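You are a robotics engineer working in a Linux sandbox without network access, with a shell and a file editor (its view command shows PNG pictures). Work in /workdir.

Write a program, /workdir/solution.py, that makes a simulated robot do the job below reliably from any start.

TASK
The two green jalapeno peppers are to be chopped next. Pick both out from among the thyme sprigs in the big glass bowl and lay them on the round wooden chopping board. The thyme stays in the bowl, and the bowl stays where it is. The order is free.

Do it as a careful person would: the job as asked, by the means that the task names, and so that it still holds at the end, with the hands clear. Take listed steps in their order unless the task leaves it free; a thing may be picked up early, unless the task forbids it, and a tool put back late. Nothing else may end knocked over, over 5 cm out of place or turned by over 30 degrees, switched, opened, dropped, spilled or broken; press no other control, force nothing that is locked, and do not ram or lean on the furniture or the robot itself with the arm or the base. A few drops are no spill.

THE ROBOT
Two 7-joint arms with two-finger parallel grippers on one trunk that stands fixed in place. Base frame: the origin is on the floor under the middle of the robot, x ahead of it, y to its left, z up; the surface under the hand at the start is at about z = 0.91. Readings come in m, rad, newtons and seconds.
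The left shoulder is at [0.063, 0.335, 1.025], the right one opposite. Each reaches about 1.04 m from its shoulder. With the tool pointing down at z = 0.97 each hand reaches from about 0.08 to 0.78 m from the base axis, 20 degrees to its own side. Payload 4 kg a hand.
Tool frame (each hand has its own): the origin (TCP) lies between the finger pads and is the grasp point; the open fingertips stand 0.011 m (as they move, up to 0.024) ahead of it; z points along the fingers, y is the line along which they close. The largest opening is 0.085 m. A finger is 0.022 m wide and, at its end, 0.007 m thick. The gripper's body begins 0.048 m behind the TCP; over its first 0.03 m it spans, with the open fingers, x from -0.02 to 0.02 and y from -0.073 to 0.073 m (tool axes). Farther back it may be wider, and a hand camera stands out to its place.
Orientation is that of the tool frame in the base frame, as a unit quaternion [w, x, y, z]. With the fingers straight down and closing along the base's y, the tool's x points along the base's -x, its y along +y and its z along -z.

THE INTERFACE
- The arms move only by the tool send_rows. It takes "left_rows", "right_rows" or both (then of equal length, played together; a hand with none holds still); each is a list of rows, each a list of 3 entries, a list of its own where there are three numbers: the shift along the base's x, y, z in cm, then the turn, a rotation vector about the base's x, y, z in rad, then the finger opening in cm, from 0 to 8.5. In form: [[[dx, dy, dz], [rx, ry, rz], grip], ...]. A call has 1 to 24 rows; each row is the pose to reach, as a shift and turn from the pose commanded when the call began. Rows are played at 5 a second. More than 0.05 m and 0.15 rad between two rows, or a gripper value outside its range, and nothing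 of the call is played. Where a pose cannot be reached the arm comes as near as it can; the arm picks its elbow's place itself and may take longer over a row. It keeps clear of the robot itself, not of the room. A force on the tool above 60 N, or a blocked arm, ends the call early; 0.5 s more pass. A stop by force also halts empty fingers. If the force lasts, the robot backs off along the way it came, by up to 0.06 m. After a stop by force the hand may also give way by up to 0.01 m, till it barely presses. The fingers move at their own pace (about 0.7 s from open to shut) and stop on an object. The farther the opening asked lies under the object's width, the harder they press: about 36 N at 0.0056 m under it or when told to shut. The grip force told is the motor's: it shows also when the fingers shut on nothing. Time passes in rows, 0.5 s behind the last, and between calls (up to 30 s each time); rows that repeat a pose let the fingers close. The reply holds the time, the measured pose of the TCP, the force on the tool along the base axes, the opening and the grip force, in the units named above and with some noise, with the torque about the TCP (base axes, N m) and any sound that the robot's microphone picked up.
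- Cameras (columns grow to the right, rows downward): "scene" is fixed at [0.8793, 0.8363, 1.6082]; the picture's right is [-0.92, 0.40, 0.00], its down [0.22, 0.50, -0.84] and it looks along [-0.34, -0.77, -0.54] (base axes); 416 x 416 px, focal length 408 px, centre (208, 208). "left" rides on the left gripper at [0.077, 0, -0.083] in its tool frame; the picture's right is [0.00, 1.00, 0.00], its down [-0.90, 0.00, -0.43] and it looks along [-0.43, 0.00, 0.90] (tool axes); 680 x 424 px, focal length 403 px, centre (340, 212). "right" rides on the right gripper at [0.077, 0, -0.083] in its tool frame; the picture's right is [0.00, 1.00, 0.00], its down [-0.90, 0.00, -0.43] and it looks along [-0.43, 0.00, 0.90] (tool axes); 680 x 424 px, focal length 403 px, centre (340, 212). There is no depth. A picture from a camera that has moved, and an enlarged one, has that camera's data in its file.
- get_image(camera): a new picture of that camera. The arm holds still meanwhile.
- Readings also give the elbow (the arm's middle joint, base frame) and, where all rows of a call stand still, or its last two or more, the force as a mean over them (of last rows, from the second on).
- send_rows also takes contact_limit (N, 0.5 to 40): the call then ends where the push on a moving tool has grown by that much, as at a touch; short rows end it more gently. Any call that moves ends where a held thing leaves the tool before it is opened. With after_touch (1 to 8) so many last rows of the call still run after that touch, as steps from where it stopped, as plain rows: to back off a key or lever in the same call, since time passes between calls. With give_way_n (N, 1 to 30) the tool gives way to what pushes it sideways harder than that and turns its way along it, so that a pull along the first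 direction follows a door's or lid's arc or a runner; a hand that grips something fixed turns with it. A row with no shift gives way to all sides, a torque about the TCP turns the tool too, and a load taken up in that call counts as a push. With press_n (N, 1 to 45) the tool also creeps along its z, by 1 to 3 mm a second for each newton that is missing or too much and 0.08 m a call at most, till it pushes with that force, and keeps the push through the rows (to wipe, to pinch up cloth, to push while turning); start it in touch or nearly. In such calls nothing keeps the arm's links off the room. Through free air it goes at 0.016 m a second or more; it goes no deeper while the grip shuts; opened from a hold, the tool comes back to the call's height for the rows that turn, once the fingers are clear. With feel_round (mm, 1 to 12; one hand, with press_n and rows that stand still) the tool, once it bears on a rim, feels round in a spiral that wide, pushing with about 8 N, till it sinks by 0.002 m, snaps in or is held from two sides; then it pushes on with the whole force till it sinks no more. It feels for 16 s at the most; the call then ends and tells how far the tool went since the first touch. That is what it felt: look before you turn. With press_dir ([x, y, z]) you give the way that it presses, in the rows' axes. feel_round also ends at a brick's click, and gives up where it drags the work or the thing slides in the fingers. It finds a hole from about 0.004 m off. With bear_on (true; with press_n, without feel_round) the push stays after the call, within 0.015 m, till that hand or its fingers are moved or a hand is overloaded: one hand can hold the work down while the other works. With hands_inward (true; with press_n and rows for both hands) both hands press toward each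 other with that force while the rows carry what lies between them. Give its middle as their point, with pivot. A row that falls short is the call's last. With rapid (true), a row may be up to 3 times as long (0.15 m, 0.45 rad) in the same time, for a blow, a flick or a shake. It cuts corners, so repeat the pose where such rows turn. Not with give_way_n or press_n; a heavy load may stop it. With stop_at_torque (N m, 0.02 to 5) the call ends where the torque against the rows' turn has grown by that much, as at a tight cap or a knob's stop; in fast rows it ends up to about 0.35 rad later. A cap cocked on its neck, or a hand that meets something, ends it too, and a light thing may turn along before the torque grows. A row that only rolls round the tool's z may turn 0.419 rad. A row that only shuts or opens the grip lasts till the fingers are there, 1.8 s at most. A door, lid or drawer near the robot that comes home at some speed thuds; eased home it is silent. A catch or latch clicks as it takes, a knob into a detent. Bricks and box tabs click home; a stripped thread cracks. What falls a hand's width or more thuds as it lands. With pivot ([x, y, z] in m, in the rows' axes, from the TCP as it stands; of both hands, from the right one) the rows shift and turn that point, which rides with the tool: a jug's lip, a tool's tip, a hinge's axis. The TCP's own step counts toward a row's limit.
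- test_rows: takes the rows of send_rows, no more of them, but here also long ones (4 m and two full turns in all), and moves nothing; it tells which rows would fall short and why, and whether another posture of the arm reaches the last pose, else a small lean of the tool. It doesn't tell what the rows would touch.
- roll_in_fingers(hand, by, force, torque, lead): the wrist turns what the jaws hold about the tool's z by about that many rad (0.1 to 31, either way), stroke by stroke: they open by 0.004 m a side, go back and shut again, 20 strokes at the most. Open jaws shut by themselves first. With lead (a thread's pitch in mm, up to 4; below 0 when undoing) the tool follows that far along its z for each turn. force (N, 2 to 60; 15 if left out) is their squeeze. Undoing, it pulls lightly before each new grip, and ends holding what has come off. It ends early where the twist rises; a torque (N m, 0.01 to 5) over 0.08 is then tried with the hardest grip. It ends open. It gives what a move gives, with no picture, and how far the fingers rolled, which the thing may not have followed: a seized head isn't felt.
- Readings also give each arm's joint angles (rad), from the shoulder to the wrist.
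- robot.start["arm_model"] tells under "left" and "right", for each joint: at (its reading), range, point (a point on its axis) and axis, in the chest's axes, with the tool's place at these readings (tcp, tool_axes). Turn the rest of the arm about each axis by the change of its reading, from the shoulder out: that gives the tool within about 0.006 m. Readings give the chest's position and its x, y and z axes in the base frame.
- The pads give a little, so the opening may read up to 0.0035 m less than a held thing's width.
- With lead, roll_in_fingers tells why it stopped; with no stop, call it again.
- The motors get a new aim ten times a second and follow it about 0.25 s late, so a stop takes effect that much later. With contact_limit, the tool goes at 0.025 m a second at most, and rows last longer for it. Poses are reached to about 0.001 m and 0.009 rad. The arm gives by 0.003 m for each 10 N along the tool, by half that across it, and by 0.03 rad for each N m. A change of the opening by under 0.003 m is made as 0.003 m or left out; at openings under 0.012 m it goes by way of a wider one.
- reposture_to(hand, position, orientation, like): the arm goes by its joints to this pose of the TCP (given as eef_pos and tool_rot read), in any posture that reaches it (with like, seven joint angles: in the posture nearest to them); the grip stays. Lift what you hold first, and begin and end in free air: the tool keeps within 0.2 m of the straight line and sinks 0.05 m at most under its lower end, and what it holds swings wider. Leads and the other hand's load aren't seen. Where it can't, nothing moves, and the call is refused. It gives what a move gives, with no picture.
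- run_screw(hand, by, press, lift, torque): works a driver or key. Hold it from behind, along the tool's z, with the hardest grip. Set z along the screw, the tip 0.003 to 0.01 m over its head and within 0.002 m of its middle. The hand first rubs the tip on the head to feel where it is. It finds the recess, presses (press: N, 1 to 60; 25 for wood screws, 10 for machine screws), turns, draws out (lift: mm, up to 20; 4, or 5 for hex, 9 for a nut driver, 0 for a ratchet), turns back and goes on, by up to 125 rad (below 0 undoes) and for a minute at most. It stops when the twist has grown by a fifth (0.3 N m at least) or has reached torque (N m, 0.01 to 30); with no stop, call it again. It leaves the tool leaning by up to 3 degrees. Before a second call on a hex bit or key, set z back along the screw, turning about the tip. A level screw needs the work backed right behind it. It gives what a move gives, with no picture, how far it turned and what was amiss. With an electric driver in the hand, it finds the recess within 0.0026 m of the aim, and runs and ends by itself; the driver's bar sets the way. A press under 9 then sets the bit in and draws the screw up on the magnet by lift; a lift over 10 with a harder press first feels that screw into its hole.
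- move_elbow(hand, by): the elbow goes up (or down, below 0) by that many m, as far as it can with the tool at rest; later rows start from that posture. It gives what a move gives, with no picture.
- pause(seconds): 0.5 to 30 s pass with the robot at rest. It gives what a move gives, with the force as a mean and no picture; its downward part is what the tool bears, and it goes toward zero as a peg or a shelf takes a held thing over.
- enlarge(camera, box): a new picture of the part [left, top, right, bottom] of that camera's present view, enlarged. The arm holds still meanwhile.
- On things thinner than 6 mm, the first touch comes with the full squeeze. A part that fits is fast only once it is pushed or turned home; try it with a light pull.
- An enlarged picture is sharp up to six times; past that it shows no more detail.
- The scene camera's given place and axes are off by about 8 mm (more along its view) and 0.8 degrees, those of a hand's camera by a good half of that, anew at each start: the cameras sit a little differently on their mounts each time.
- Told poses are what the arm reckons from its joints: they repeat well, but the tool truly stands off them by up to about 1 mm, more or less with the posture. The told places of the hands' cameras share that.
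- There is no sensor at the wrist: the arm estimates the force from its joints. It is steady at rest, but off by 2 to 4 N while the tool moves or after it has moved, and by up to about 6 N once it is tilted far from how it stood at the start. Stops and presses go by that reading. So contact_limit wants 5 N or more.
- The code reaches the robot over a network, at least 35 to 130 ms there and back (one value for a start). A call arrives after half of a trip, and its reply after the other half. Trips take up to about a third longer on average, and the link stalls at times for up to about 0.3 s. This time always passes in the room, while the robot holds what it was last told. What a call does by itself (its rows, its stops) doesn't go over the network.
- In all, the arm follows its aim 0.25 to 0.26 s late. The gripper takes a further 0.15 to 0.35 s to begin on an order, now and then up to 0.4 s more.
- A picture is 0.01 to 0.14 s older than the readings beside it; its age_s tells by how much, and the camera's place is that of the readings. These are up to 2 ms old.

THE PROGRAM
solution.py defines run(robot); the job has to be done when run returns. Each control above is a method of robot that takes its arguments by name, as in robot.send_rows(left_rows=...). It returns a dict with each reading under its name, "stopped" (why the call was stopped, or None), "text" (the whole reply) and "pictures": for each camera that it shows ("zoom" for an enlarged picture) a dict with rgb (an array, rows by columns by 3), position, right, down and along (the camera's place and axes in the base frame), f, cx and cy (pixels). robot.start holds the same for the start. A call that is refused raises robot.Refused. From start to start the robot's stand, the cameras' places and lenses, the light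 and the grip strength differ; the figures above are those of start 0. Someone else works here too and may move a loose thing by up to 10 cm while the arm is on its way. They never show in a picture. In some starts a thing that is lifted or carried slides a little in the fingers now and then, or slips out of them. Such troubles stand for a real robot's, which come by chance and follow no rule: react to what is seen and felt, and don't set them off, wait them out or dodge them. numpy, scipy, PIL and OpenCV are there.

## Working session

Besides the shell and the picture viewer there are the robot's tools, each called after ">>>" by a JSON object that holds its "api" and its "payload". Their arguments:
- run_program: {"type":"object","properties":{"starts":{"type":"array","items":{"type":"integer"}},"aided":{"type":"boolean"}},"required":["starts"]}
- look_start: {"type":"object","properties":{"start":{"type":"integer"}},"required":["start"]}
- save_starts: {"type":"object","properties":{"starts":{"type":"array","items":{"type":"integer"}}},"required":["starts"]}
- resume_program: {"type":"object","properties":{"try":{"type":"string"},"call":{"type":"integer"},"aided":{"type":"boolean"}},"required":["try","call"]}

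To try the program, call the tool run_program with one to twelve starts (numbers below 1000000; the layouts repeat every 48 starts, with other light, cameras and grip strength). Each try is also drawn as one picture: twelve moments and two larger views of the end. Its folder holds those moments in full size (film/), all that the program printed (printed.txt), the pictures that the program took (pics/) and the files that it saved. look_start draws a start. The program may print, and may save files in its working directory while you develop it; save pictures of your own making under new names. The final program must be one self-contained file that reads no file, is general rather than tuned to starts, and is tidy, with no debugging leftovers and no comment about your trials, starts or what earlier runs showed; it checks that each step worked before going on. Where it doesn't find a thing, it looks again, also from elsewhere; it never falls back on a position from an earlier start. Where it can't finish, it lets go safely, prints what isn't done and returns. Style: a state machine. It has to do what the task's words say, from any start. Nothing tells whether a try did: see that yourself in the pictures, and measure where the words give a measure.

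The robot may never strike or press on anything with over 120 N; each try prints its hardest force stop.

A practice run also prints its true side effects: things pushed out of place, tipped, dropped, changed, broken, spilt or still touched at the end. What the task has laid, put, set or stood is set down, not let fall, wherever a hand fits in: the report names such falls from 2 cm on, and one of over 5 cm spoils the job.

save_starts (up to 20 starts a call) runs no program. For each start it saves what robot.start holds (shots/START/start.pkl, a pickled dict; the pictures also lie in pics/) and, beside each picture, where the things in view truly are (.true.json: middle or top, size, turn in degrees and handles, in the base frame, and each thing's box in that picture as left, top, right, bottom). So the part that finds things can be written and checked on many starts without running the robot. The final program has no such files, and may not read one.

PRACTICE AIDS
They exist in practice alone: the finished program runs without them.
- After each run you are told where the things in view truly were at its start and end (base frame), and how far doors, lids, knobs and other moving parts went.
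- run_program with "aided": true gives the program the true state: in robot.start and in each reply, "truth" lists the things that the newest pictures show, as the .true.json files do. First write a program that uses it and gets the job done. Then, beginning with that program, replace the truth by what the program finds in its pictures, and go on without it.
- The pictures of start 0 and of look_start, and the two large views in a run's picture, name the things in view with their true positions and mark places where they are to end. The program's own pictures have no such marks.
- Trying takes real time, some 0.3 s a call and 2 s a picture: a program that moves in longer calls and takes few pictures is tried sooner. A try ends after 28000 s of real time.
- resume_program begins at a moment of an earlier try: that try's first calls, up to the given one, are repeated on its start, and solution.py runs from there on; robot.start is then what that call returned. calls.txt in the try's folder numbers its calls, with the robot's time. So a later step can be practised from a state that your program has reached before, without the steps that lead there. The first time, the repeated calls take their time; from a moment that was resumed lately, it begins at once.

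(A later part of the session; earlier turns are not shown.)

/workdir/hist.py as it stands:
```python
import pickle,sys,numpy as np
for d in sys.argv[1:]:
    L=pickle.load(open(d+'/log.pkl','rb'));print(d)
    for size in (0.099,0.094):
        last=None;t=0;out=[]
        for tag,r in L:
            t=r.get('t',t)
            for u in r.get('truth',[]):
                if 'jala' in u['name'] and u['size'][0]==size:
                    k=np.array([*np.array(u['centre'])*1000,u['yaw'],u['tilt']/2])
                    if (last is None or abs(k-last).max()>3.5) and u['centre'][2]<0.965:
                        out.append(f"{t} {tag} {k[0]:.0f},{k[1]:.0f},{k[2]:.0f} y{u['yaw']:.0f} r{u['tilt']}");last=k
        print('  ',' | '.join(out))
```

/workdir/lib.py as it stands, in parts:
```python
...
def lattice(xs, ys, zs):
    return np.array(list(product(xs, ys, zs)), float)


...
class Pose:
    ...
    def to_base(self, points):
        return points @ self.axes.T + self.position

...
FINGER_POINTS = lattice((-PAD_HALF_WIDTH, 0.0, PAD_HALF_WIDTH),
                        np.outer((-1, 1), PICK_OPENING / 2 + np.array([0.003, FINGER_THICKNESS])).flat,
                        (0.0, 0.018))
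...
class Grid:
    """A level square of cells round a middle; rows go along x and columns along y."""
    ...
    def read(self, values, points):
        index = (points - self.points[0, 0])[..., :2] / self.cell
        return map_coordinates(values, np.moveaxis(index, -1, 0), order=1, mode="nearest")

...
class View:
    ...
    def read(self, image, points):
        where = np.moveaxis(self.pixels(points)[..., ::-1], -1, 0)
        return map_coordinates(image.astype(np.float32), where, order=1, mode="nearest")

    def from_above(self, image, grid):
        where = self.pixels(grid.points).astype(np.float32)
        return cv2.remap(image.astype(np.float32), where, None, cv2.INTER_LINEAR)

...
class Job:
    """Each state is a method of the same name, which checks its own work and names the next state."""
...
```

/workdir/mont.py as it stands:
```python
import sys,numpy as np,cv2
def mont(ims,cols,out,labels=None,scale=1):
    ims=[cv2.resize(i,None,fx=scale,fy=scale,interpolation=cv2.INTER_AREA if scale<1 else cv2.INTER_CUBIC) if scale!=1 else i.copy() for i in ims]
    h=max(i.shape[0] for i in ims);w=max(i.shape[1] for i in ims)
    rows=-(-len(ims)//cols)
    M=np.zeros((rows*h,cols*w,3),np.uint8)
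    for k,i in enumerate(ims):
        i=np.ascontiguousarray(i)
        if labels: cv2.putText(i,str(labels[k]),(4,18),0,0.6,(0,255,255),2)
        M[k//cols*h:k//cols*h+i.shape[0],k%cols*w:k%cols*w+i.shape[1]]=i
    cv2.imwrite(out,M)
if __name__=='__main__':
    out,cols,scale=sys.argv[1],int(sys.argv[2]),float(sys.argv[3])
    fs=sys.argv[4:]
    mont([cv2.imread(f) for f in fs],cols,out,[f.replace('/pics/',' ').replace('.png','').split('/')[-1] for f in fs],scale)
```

```bash
cd /workdir && cat > dump.py <<'E'
import pickle,sys,numpy as np
d=sys.argv[1];L=pickle.load(open(d+'/log.pkl','rb'))
a,b=(int(sys.argv[2]),int(sys.argv[3])) if len(sys.argv)>2 else (0,len(L))
skip=sys.argv[4].split(',') if len(sys.argv)>4 else ['survey','prepare','locate']
for i,(tag,r) in list(enumerate(L))[a:b]:
    if tag in skip: continue
    pe=[(*[int(round(x*1000)) for x in u['centre']],int(u['yaw']),u['tilt']) for u in sorted(r.get('truth',[]),key=lambda u:-u.get('size',[0])[0]) if 'jala' in u['name']]
    if 'right_eef_pos' in r: print(i,tag,r['t'],np.round(np.array(r['right_eef_pos'])*1000,1).tolist(),'F',np.round(r['right_wrist_force']).astype(int).tolist(),'w',round(r['right_gripper_width']*1000,1),r['right_finger_force'],(r['stopped'] or '')[8:50:1].replace('(right hand): the',''))
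    else: print(i,tag,'PIC',*pe)
E
cat > show.py <<'E'
import pickle,sys,numpy as np
from mont import mont
d=sys.argv[1];L=pickle.load(open(d+'/log.pkl','rb'));a,b=int(sys.argv[2]),int(sys.argv[3])
skip=sys.argv[4].split(',') if len(sys.argv)>4 else []
I=[(r['pictures']['right']['rgb'][...,::-1],f'{i} {tag}') for i,(tag,r) in list(enumerate(L))[a:b] if 'right' in r.get('pictures',{}) and tag not in skip]
mont([i[0] for i in I],4,'v/a.png',[i[1] for i in I],0.6)
E
python dump.py runs/008_start7 0 105; python dump.py runs/008_start1 0 50; python show.py runs/008_start7 10 100 survey
```

```text
0 start 0.0 [354.9, -124.4, 1165.0] F [0, 0, 0] w 85.3 0.0 
11 approach 21.5 [689.2, -123.4, 1031.8] F [0, 0, 0] w 38.7 0.1 
12 approach PIC (701, -129, 930, -19, 36) (757, -130, 931, -78, 23)
13 grip 22.8 [701.8, -129.8, 975.6] F [0, 2, 0] w 38.7 0.0 
14 grip 24.9 [710.0, -131.7, 944.0] F [1, 1, 1] w 38.7 0.1 
15 grip PIC (701, -129, 930, -19, 36) (757, -130, 931, -78, 23)
16 grip 26.0 [709.6, -131.7, 944.0] F [1, 0, 0] w 35.6 0.1 
17 grip 26.9 [709.6, -131.6, 944.1] F [1, 1, 0] w 32.8 0.2 
18 grip 28.4 [709.6, -131.6, 944.3] F [1, 0, 0] w 29.9 0.4 
19 grip 29.4 [709.5, -131.5, 944.4] F [1, 1, 0] w 26.8 0.1 
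20 grip 30.8 [709.7, -131.7, 944.7] F [1, 0, -1] w 23.9 28.5 
21 lift 32.0 [710.5, -132.5, 983.7] F [0, 2, -2] w 23.7 0.0 in row 3  held thing left
22 lift PIC (703, -128, 930, -23, 30) (757, -131, 931, -78, 23)
23 lift 33.1 [710.4, -132.3, 983.9] F [0, 2, -2] w 20.3 0.1 
24 lift 34.0 [710.4, -132.3, 983.8] F [0, 2, -2] w 17.7 0.1 
25 release 35.2 [710.4, -132.3, 983.9] F [0, 2, -2] w 21.6 0.0 
26 release 36.6 [710.4, -132.3, 983.9] F [0, 2, -2] w 39.5 0.1 
27 release 37.9 [702.1, -128.8, 1015.2] F [0, 1, -2] w 39.5 0.0 
28 release 39.1 [702.3, -128.2, 1119.0] F [1, 2, -2] w 39.5 0.0 
35 approach 49.1 [683.4, -118.0, 1029.0] F [1, 1, 0] w 39.5 0.0 
36 approach PIC (703, -127, 930, -23, 28) (757, -131, 931, -78, 23)
37 grip 50.3 [699.8, -125.9, 975.2] F [2, 2, 1] w 39.5 0.0 
38 grip 53.4 [710.3, -130.7, 945.0] F [1, 1, -1] w 39.5 0.1 
39 grip PIC (703, -127, 930, -23, 28) (757, -131, 931, -78, 23)
40 grip 55.0 [710.3, -130.7, 945.4] F [1, 1, -1] w 35.6 0.1 
41 grip 56.4 [710.3, -130.7, 945.4] F [1, 1, -1] w 32.8 0.1 
42 grip 57.4 [710.3, -130.7, 945.4] F [1, 1, -1] w 29.6 0.2 
43 grip 58.4 [710.3, -130.7, 945.4] F [1, 1, -1] w 26.8 0.1 
44 grip 59.8 [710.3, -130.7, 945.5] F [1, 1, -1] w 24.7 21.4 
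45 lift 60.9 [710.1, -130.1, 985.2] F [-1, 0, -2] w 23.1 0.0 in row 3  held thing left
46 lift PIC (704, -125, 930, -27, 33) (757, -131, 931, -78, 23)
47 lift 61.9 [710.5, -130.1, 985.1] F [-1, 1, -2] w 20.3 0.0 
48 lift 63.4 [710.5, -130.1, 985.1] F [-1, 1, -2] w 17.2 0.0 
49 release 64.7 [710.5, -130.1, 985.1] F [-1, 1, -2] w 22.4 0.1 
50 release 66.1 [710.5, -130.1, 985.1] F [-1, 1, -2] w 39.3 0.1 
51 release 68.2 [700.8, -125.5, 1013.9] F [-1, 2, -2] w 39.3 0.1 
52 release 69.5 [700.5, -125.3, 1119.9] F [0, 0, -2] w 39.3 0.1 
59 approach 78.8 [679.5, -113.0, 1029.5] F [-1, 1, 0] w 38.7 0.0 
60 approach PIC (704, -125, 930, -27, 36) (757, -131, 931, -78, 23)
61 grip 80.1 [695.7, -121.0, 975.3] F [1, 2, 0] w 38.7 0.1 
62 grip 82.4 [704.5, -127.3, 944.7] F [-1, 1, 0] w 38.7 0.1 
63 grip PIC (704, -125, 930, -27, 36) (757, -131, 931, -78, 23)
64 grip 83.5 [704.5, -127.2, 944.5] F [-1, 1, 0] w 35.6 0.1 
65 grip 84.4 [704.5, -127.2, 944.6] F [-1, 1, 0] w 32.8 0.0 
66 grip 85.4 [704.5, -127.2, 944.6] F [-1, 1, 0] w 29.6 0.0 
67 grip 86.8 [704.5, -127.2, 944.6] F [-1, 1, 0] w 26.8 0.0 
68 grip 88.3 [704.5, -127.2, 944.6] F [-1, 1, 0] w 24.4 11.3 
69 lift 89.5 [704.4, -127.3, 984.8] F [-1, 1, -2] w 23.1 0.4 in row 3  held thing left
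70 lift PIC (705, -125, 930, -31, 34) (757, -131, 931, -78, 23)
71 lift 91.0 [704.3, -127.2, 984.7] F [-1, 1, -2] w 20.3 0.1 
72 lift 92.5 [704.3, -127.2, 984.7] F [-1, 1, -2] w 17.2 0.2 
73 release 93.6 [704.3, -127.2, 984.7] F [-1, 1, -2] w 22.4 0.1 
74 release 95.0 [704.3, -127.2, 984.7] F [-1, 1, -2] w 39.3 0.0 
75 release 96.5 [694.4, -121.5, 1014.8] F [-1, 1, -1] w 39.3 0.0 
76 release 97.9 [695.1, -122.3, 1119.9] F [0, 1, -1] w 39.3 0.0 
83 approach 107.5 [681.1, -116.1, 1029.0] F [0, 2, 1] w 39.3 0.1 
84 approach PIC (705, -125, 930, -31, 36) (757, -131, 931, -78, 23)
85 grip 109.6 [697.6, -122.3, 974.7] F [2, 2, -1] w 39.3 0.1 
86 grip 111.9 [706.8, -127.8, 943.8] F [0, 3, -2] w 39.3 0.1 
87 grip PIC (705, -125, 930, -31, 36) (757, -131, 931, -78, 23)
88 grip 113.0 [706.6, -127.5, 944.0] F [0, 3, -2] w 36.4 0.1 
89 grip 113.9 [706.6, -127.5, 944.0] F [0, 3, -2] w 33.3 0.2 
90 grip 114.9 [706.6, -127.5, 944.0] F [0, 3, -2] w 29.1 0.1 
91 grip 115.8 [706.6, -127.5, 944.0] F [0, 3, -2] w 26.5 0.0 
92 grip 116.8 [706.6, -127.5, 944.0] F [0, 3, -2] w 25.2 4.2 
93 lift 117.9 [706.3, -127.7, 983.7] F [0, 2, -2] w 25.2 3.9 
94 lift PIC (704, -126, 970, -31, 36) (757, -131, 931, -78, 23)
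95 lift 119.2 [706.4, -127.8, 984.9] F [0, 2, -2] w 24.4 15.5 
96 lift 120.7 [706.3, -127.3, 1056.6] F [0, 1, -1] w 24.4 15.6 
97 lift PIC (704, -126, 1044, -31, 36) (757, -131, 931, -78, 23)
98 carry 124.9 [667.1, 142.4, 1057.4] F [0, 1, -2] w 24.4 14.9 
99 carry PIC (666, 142, 1044, 26, 37) (757, -131, 931, -78, 23)
100 carry 126.4 [668.8, 149.6, 1056.4] F [0, 2, -2] w 24.4 15.8 
101 carry PIC (668, 148, 1043, 49, 34) (757, -131, 931, -78, 23)
102 lay 128.4 [675.7, 157.6, 985.5] F [0, 1, -2] w 24.4 15.1 
103 lay PIC (674, 155, 973, 49, 36) (757, -131, 931, -78, 23)
104 lay 132.5 [676.7, 158.7, 967.3] F [0, 0, -1] w 24.4 15.3 in row 17  force on the t
0 start 0.0 [339.3, -162.3, 1226.6] F [0, 0, 0] w 85.1 0.0 
11 approach 22.1 [738.9, -173.2, 1033.2] F [1, 1, -1] w 39.2 0.1 
12 approach PIC (751, -179, 930, -19, 36) (807, -180, 931, -78, 23)
13 grip 23.6 [751.9, -179.7, 973.6] F [0, 2, -1] w 39.2 0.0 
14 grip 25.8 [760.8, -181.5, 944.4] F [0, 1, 0] w 39.2 0.1 
15 grip PIC (751, -179, 930, -19, 36) (807, -180, 931, -78, 23)
16 grip 27.4 [760.9, -181.3, 945.6] F [0, 0, -1] w 36.1 0.1 
17 grip 28.9 [760.9, -181.3, 945.5] F [0, 0, -1] w 33.2 0.1 
18 grip 29.9 [760.9, -181.3, 945.5] F [0, 0, -1] w 29.9 0.1 
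19 grip 31.4 [760.9, -181.3, 945.6] F [0, 0, -1] w 26.8 0.1 
20 grip 32.9 [760.8, -181.3, 945.6] F [0, 0, 0] w 24.4 8.9 
21 lift 34.0 [760.6, -181.7, 985.8] F [-1, 2, -2] w 27.9 1.3 in row 3  held thing left
22 lift PIC (745, -203, 931, -10, 166) (807, -180, 931, -78, 25)
23 release 35.4 [760.6, -181.7, 985.8] F [-1, 2, -2] w 27.9 0.1 
24 release 36.8 [760.6, -181.7, 985.8] F [-1, 2, -2] w 38.7 0.0 
25 release 38.2 [751.9, -177.8, 1017.2] F [0, 1, -3] w 38.7 0.2 
26 release 39.5 [751.9, -178.4, 1119.1] F [0, 1, -1] w 38.7 0.1 
33 approach 49.1 [726.1, -170.1, 1030.6] F [0, 2, -2] w 39.2 0.0 
34 approach PIC (745, -203, 931, -9, 168) (807, -180, 931, -78, 25)
35 grip 50.5 [742.4, -187.7, 979.1] F [0, 2, -1] w 39.2 0.2 
36 grip 52.9 [752.0, -197.9, 949.1] F [0, 2, 0] w 39.2 0.1 
37 grip PIC (745, -203, 931, -9, 168) (807, -180, 931, -78, 25)
38 grip 54.0 [752.1, -197.8, 949.3] F [0, 2, 0] w 36.3 0.1 
39 grip 55.5 [752.1, -197.8, 949.3] F [0, 2, 0] w 33.2 0.0 
40 grip 56.5 [752.1, -197.8, 949.4] F [0, 2, 1] w 29.3 0.0 
41 grip 58.0 [752.0, -197.8, 949.4] F [0, 2, 1] w 27.9 2.8 
42 grip 59.4 [752.0, -197.8, 949.4] F [0, 2, 1] w 26.8 11.9 
43 lift 60.6 [751.7, -198.2, 988.6] F [0, 1, -2] w 26.8 11.8 
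44 lift PIC (745, -202, 970, -9, 167) (807, -181, 931, -78, 25)
45 lift 62.4 [751.8, -198.0, 1056.9] F [0, 1, -2] w 26.8 11.3 
46 lift PIC (745, -202, 1038, -9, 167) (807, -181, 931, -78, 25)
47 carry 66.1 [700.6, 101.6, 1057.1] F [0, 2, -3] w 26.8 11.3 
48 carry PIC (698, 95, 1038, 25, 171) (807, -181, 931, -78, 25)
49 lay 68.0 [713.5, 100.1, 990.8] F [-1, 1, -2] w 26.8 11.6 
```

View /workdir/v/a.png

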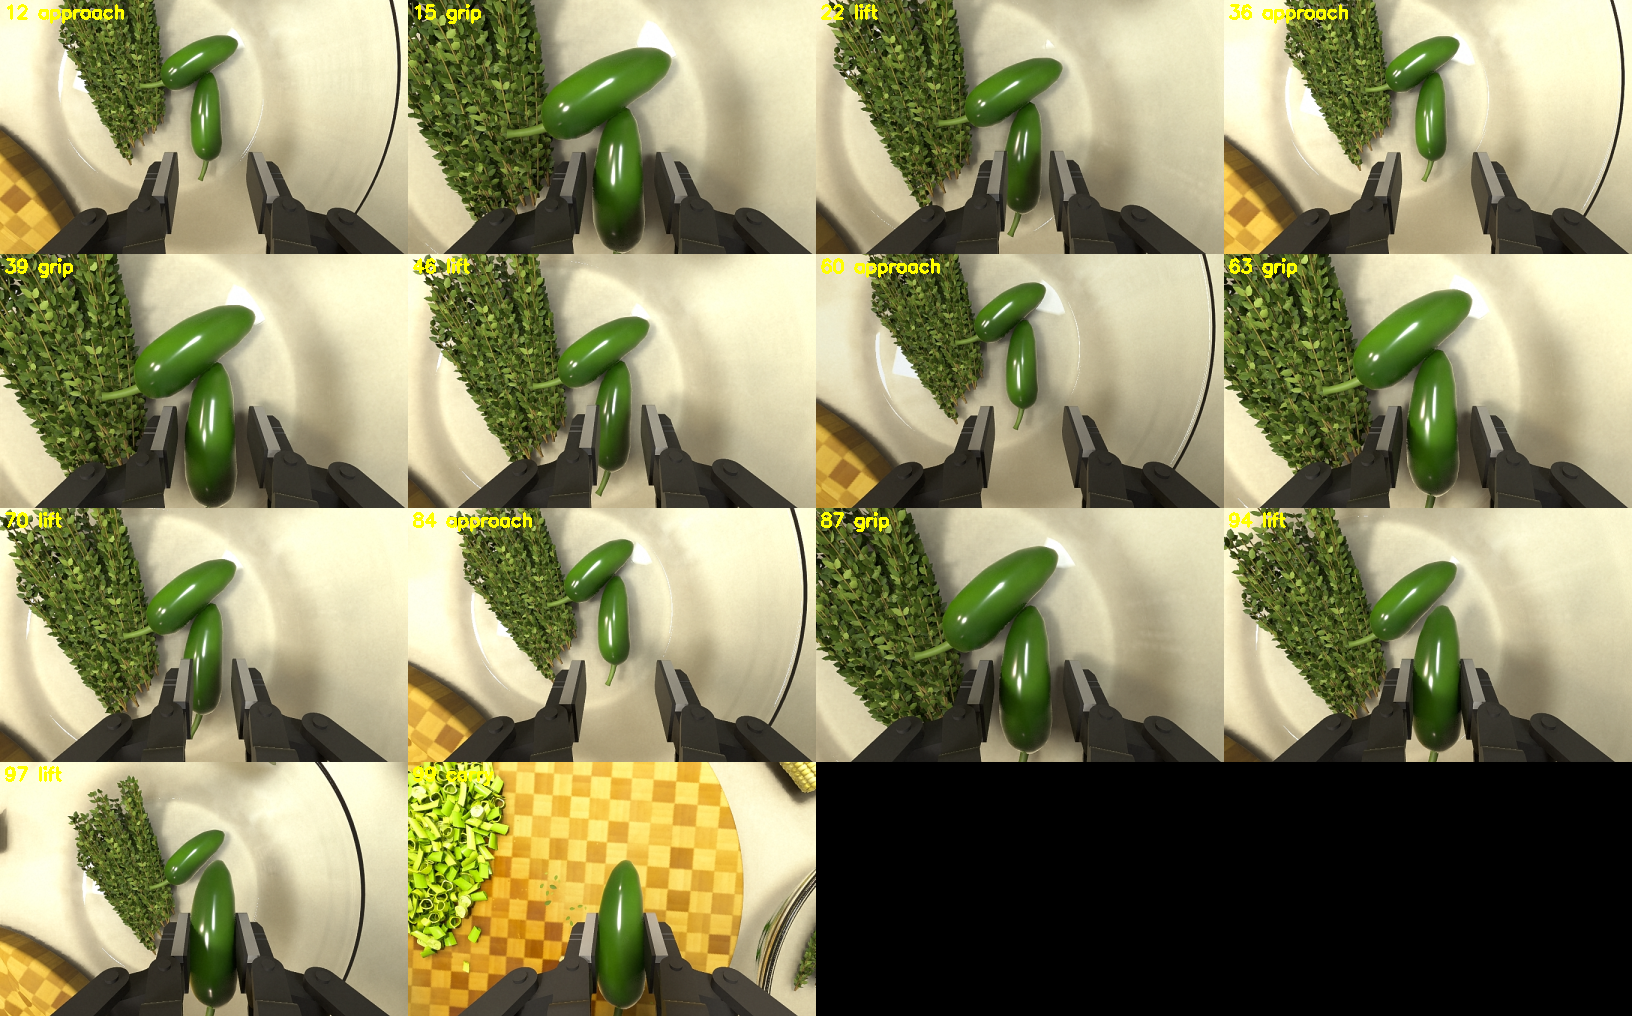

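```bash
cd /workdir && sed -n 14,24p runs/008_start7/calls.txt | cut -c1-200; cat > solution.py <<'E'
import numpy as np
def run(robot):
    def g(w,n=1,dz=0):
        r=robot.send_rows(right_rows=[[[0,0,dz*(k+1)/n],[0,0,0],w] for k in range(n)]);print(w,r['t'],r['right_gripper_width'],r['right_finger_force'],r['right_wrist_force'],r['right_eef_pos'][2],r['stopped'])
    def p():
        r=robot.get_image(camera='right');print([(u['centre'],u['yaw'],u['tilt']) for u in r['truth'] if 'jala' in u['name']])
    g(2.35,2)
    for i in range(5): g(2.35)
    p()
    g(2.04,2)
    for i in range(5): g(2.04)
    p();g(2.04,3,4);g(2.04);g(2.04);p()
E
```

```text
14 24.9 s send_rows
15 25.0 s get_image
16 26.0 s send_rows
17 26.9 s send_rows
18 28.4 s send_rows
19 29.4 s send_rows
20 30.8 s send_rows
21 32.0 s send_rows
22 32.1 s get_image
23 33.1 s send_rows
24 34.0 s send_rows
```

>>> {"api": "resume_program", "payload": {"try": "008_start7", "call": 19, "aided": true}}

```text
start 7: the program ran to its end; ended at 43 s after 18 calls; force stops 0; side effects: jalapeno is still touched; picture: runs/009_start7/film.png
truly, at the start (base frame, m): jalapeno pepper middle [0.757, -0.13, 0.931], turned -78.0 degrees; round chopping board middle [0.636, 0.25, 0.925], turned -155.0 degrees; jalapeno pepper middle [0.701, -0.129, 0.93], turned -19.0 degrees; peeled onion middle [0.522, 0.163, 0.966], turned -89.0 degrees; green onion trimming middle [0.46, 0.056, 0.912], turned -55.0 degrees; garlic chip middle [0.606, 0.166, 0.942], turned -72.0 degrees; onion peel middle [0.555, -0.418, 0.958], turned -18.0 degrees; onion peel middle [0.54, -0.411, 0.93], turned -90.0 degrees; dishwasher start button middle [0.392, 0.02, 0.771], slid to -0.0 (shut 0.0, open 0.002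); green onion trimming middle [0.563, -0.396, 0.916], turned -10.0 degrees; onion peel middle [0.57, -0.409, 0.934], turned -17.0 degrees; scrap tub middle [0.575, -0.415, 0.952], turned -90.0 degrees; onion peel middle [0.562, -0.423, 0.938], turned -49.0 degrees; onion peel middle [0.572, -0.441, 0.965], turned 88.0 degrees; glass mixing bowl middle [0.739, -0.098, 0.96], turned -90.0 degrees; dishwasher program dial middle [0.383, 0.3, 0.777], turned to 0.0 degrees (shut 0.0, open 240.0)
truly, at the end (base frame, m): jalapeno pepper middle [0.757, -0.131, 0.931], turned -78.0 degrees; round chopping board middle [0.636, 0.25, 0.925], turned -155.0 degrees; jalapeno pepper middle [0.701, -0.13, 0.97], turned -20.0 degrees; glass mixing bowl middle [0.739, -0.098, 0.96], turned -90.0 degrees; thyme sprig middle [0.772, -0.102, 0.943], turned -15.0 degrees; thyme sprig middle [0.781, -0.104, 0.933], turned -10.0 degrees; thyme sprig middle [0.777, -0.09, 0.932], turned -4.0 degrees; thyme sprig middle [0.776, -0.082, 0.943], turned -4.0 degrees; thyme sprig middle [0.769, -0.065, 0.942], turned 1.0 degrees; thyme sprig middle [0.768, -0.07, 0.93], turned 1.0 degrees; thyme sprig middle [0.754, -0.05, 0.932], turned 4.0 degrees; white wine bottle middle [0.845, -0.275, 1.058], turned -160.0 degrees; lid middle [0.845, -0.275, 1.197], turned -160.0 degrees; corn cob middle [0.92, 0.118, 0.934], turned -113.0 degrees; garlic chip middle [0.606, 0.166, 0.942], turned -72.0 degrees; green onion trimming middle [0.46, 0.056, 0.912], turned -55.0 degrees
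truly, parts that move: dishwasher start button slides from 0 (shut) to 2 (open) mm: -0 at the start, -0 to -0 on the way, -0 at the end; dishwasher program dial turns from 0 (shut) to 240 (open) degrees: 0 at the start, 0 to 0 on the way, 0 at the end; dishwasher power button slides from 0 (shut) to 2 (open) mm: -0 at the start, -0 to -0 on the way, -0 at the end
2.35 30.8 0.0247 10.2 [0.7, 0.5, -0.5] 0.9445 None
2.35 32.1 0.0244 8.2 [0.8, 0.4, -0.6] 0.9446 None
2.35 32.9 0.0247 5.1 [0.8, 0.3, -0.6] 0.9446 None
2.35 33.6 0.0247 5.3 [0.8, 0.4, -0.7] 0.9446 None
2.35 34.4 0.0247 5.5 [0.8, 0.4, -0.6] 0.9446 None
2.35 35.2 0.0247 5.0 [0.7, 0.4, -0.6] 0.9446 None
[([0.757, -0.131, 0.931], -78.0, 23), ([0.701, -0.13, 0.93], -20.0, 36)]
2.04 36.6 0.0239 15.9 [0.6, 0.3, -0.5] 0.9447 None
2.04 37.4 0.0239 16.3 [0.7, 0.4, -0.4] 0.9447 None
2.04 38.1 0.0239 15.2 [0.7, 0.4, -0.5] 0.9447 None
2.04 38.9 0.0239 15.9 [0.7, 0.4, -0.3] 0.9447 None
2.04 39.6 0.0239 16.3 [0.6, 0.4, -0.3] 0.9447 None
2.04 40.4 0.0239 15.6 [0.6, 0.4, -0.3] 0.9447 None
[([0.757, -0.131, 0.931], -78.0, 23), ([0.701, -0.13, 0.93], -20.0, 36)]
2.04 41.6 0.0239 15.9 [-0.4, 1.9, -0.6] 0.9842 None
2.04 42.4 0.0239 16.2 [-0.6, 2.0, -0.4] 0.9839 None
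2.04 43.2 0.0239 15.8 [-0.6, 2.1, -0.3] 0.9839 None
[([0.757, -0.131, 0.931], -78.0, 23), ([0.701, -0.13, 0.97], -20.0, 36)]
```

```bash
cd /workdir && cat > solution.py <<'E'
import numpy as np
def run(robot):
    def g(w,n=1,dz=0):
        r=robot.send_rows(right_rows=[[[0,0,dz*(k+1)/n],[0,0,0],w] for k in range(n)]);print(w,r['t'],r['right_gripper_width'],r['right_finger_force'],r['right_eef_pos'][2],r['stopped'])
    def p():
        r=robot.get_image(camera='right');print([(u['centre'],u['yaw'],u['tilt']) for u in r['truth'] if 'jala' in u['name']])
    print(robot.start['right_gripper_width'],robot.start['right_finger_force'])
    for i in range(6): g(2.35)
    p();g(2.35,3,4);g(2.35);p()
E
```

```text
(no output)
```

>>> {"api": "resume_program", "payload": {"try": "008_start7", "call": 20, "aided": true}}

```text
start 7: the program ran to its end; ended at 38 s after 10 calls; force stops 0; side effects: jalapeno is still touched; picture: runs/010_start7/film.png
truly, at the start (base frame, m): jalapeno pepper middle [0.757, -0.13, 0.931], turned -78.0 degrees; round chopping board middle [0.636, 0.25, 0.925], turned -155.0 degrees; jalapeno pepper middle [0.701, -0.129, 0.93], turned -19.0 degrees; peeled onion middle [0.522, 0.163, 0.966], turned -89.0 degrees; green onion trimming middle [0.46, 0.056, 0.912], turned -55.0 degrees; garlic chip middle [0.606, 0.166, 0.942], turned -72.0 degrees; onion peel middle [0.555, -0.418, 0.958], turned -18.0 degrees; onion peel middle [0.54, -0.411, 0.93], turned -90.0 degrees; dishwasher start button middle [0.392, 0.02, 0.771], slid to -0.0 (shut 0.0, open 0.002); green onion trimming middle [0.563, -0.396, 0.916], turned -10.0 degrees; onion peel middle [0.57, -0.409, 0.934], turned -17.0 degrees; scrap tub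 middle [0.575, -0.415, 0.952], turned -90.0 degrees; onion peel middle [0.562, -0.423, 0.938], turned -49.0 degrees; onion peel middle [0.572, -0.441, 0.965], turned 88.0 degrees; glass mixing bowl middle [0.739, -0.098, 0.96], turned -90.0 degrees; dishwasher program dial middle [0.383, 0.3, 0.777], turned to 0.0 degrees (shut 0.0, open 240.0)
truly, at the end (base frame, m): jalapeno pepper middle [0.757, -0.131, 0.931], turned -78.0 degrees; round chopping board middle [0.636, 0.25, 0.925], turned -155.0 degrees; jalapeno pepper middle [0.701, -0.13, 0.97], turned -20.0 degrees; glass mixing bowl middle [0.739, -0.098, 0.96], turned -90.0 degrees; thyme sprig middle [0.772, -0.102, 0.943], turned -15.0 degrees; thyme sprig middle [0.781, -0.104, 0.933], turned -10.0 degrees; thyme sprig middle [0.777, -0.089, 0.931], turned -4.0 degrees; thyme sprig middle [0.776, -0.082, 0.943], turned -3.0 degrees; thyme sprig middle [0.769, -0.065, 0.942], turned 1.0 degrees; thyme sprig middle [0.768, -0.07, 0.93], turned 1.0 degrees; thyme sprig middle [0.754, -0.05, 0.932], turned 4.0 degrees; white wine bottle middle [0.845, -0.275, 1.058], turned -160.0 degrees; lid middle [0.845, -0.275, 1.197], turned -160.0 degrees; corn cob middle [0.92, 0.118, 0.934], turned -113.0 degrees; green onion trimming middle [0.46, 0.056, 0.912], turned -55.0 degrees; peeled onion middle [0.522, 0.163, 0.966], turned -89.0 degrees
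truly, parts that move: dishwasher start button slides from 0 (shut) to 2 (open) mm: -0 at the start, -0 to -0 on the way, -0 at the end; dishwasher program dial turns from 0 (shut) to 240 (open) degrees: 0 at the start, 0 to 0 on the way, 0 at the end
0.0239 28.4
2.35 31.9 0.0252 3.1 0.9447 stopped in row 1 (right hand): the held thing left the tool; the commanded pose is now the measured one
2.35 32.7 0.0252 3.1 0.9447 None
2.35 33.4 0.0252 3.0 0.9447 None
2.35 34.2 0.0252 3.3 0.9447 None
2.35 35.0 0.0252 3.5 0.9447 None
2.35 35.7 0.0252 3.0 0.9447 None
[([0.757, -0.131, 0.931], -78.0, 23), ([0.701, -0.13, 0.93], -20.0, 36)]
2.35 37.0 0.0252 3.4 0.9842 None
2.35 37.7 0.0252 3.8 0.9847 None
[([0.757, -0.131, 0.931], -78.0, 23), ([0.701, -0.13, 0.97], -20.0, 36)]
```

```bash
cd /workdir && cat > replay.py <<'E'
import pickle,sys,numpy as np,cv2,lib
from lib import *
from mont import mont
class Fake:
    class Refused(Exception):pass
    def __init__(s,d):
        s.L=pickle.load(open(d+'/log.pkl','rb'));s.start=s.L[0][1];s.i=0
    def __getattr__(s,n):
        def f(**k):
            s.i+=1;return s.L[s.i][1]
        return f
def draw(im,g,pts,c):
    for p in pts: cv2.circle(im,tuple(int(round(x)) for x in ((p-g.points[0,0])[:2]/g.cell)[::-1]),2,c,-1)
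def top(v,g): return np.clip(v.from_above(v.rgb*(0.5+0.5*v.unhidden[...,None]),g),0,255).astype(np.uint8)[...,::-1].copy()
if __name__=='__main__':
  ims=[];lab=[]
  for d in sys.argv[1:]:
    R=Fake(d);job=Job(R);last={}
    lk=job.arm.look
    def look(*a,**k): last['v']=lk(*a,**k);return last['v']
    job.arm.look=look
    c=job.carry
    def carry():
        before=job.board_clutter.from_things;r=c();cl=job.board_clutter;g=Grid(job.board+[0,-.08,0],.16,.0008)
        for v,ft in((bv[0],before),(last['v'],cl.from_things)):
            im=top(v,g);m=(cl.grid.read(ft,g.points)<0).astype(np.uint8);cv2.drawContours(im,cv2.findContours(m,cv2.RETR_LIST,1)[0],-1,(255,0,0),1)
            L=job.laying
            if L is not None: draw(im,g,L.to_base(FINGER_POINTS),(0,0,255));draw(im,g,L.to_base(lattice(np.linspace(-.06,.06,20),[0],[.015])),(255,0,255))
            ims.append(im);lab.append(d[5:]+' %d'%R.i)
        return r
    job.carry=carry;bv=[0];lb=job.look_at_board
    def lab_(): bv[0]=lb();return bv[0]
    job.look_at_board=lab_
    job.run()
  mont(ims,4,'v/a.png',lab)
E
python replay.py runs/008_start5 runs/008_start7 runs/008_start3; python hist.py runs/008_start{1,3,5,7}
```

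```text
Both peppers lie on the chopping board.
Both peppers lie on the chopping board.
Both peppers lie on the chopping board.
runs/008_start1
   0.0 start 751,-179,930 y-19 r36 | 34.0 lift 745,-199,930 y-12 r152 | 34.0 lift 745,-203,931 y-10 r166 | 72.3 lay 711,93,953 y28 r171
   0.0 start 807,-180,931 y-78 r23 | 112.5 lay 632,68,953 y-90 r25 | 120.8 survey 630,68,952 y-90 r33
runs/008_start3
   0.0 start 651,-179,930 y-19 r36 | 44.8 lay 612,86,953 y27 r39
   0.0 start 707,-180,931 y-78 r23 | 85.7 lay 575,164,953 y-148 r23
runs/008_start5
   0.0 start 701,-229,930 y-19 r36 | 43.6 lay 654,29,953 y15 r36
   0.0 start 757,-230,931 y-78 r23 | 85.6 lay 628,90,953 y-126 r24
runs/008_start7
   0.0 start 701,-129,930 y-19 r36 | 32.0 lift 702,-128,930 y-23 r32 | 60.9 lift 704,-126,930 y-27 r36 | 89.5 lift 705,-125,930 y-31 r33 | 132.5 lay 675,157,954 y49 r36
   0.0 start 757,-130,931 y-78 r23 | 170.2 lay 592,130,952 y-81 r32
```

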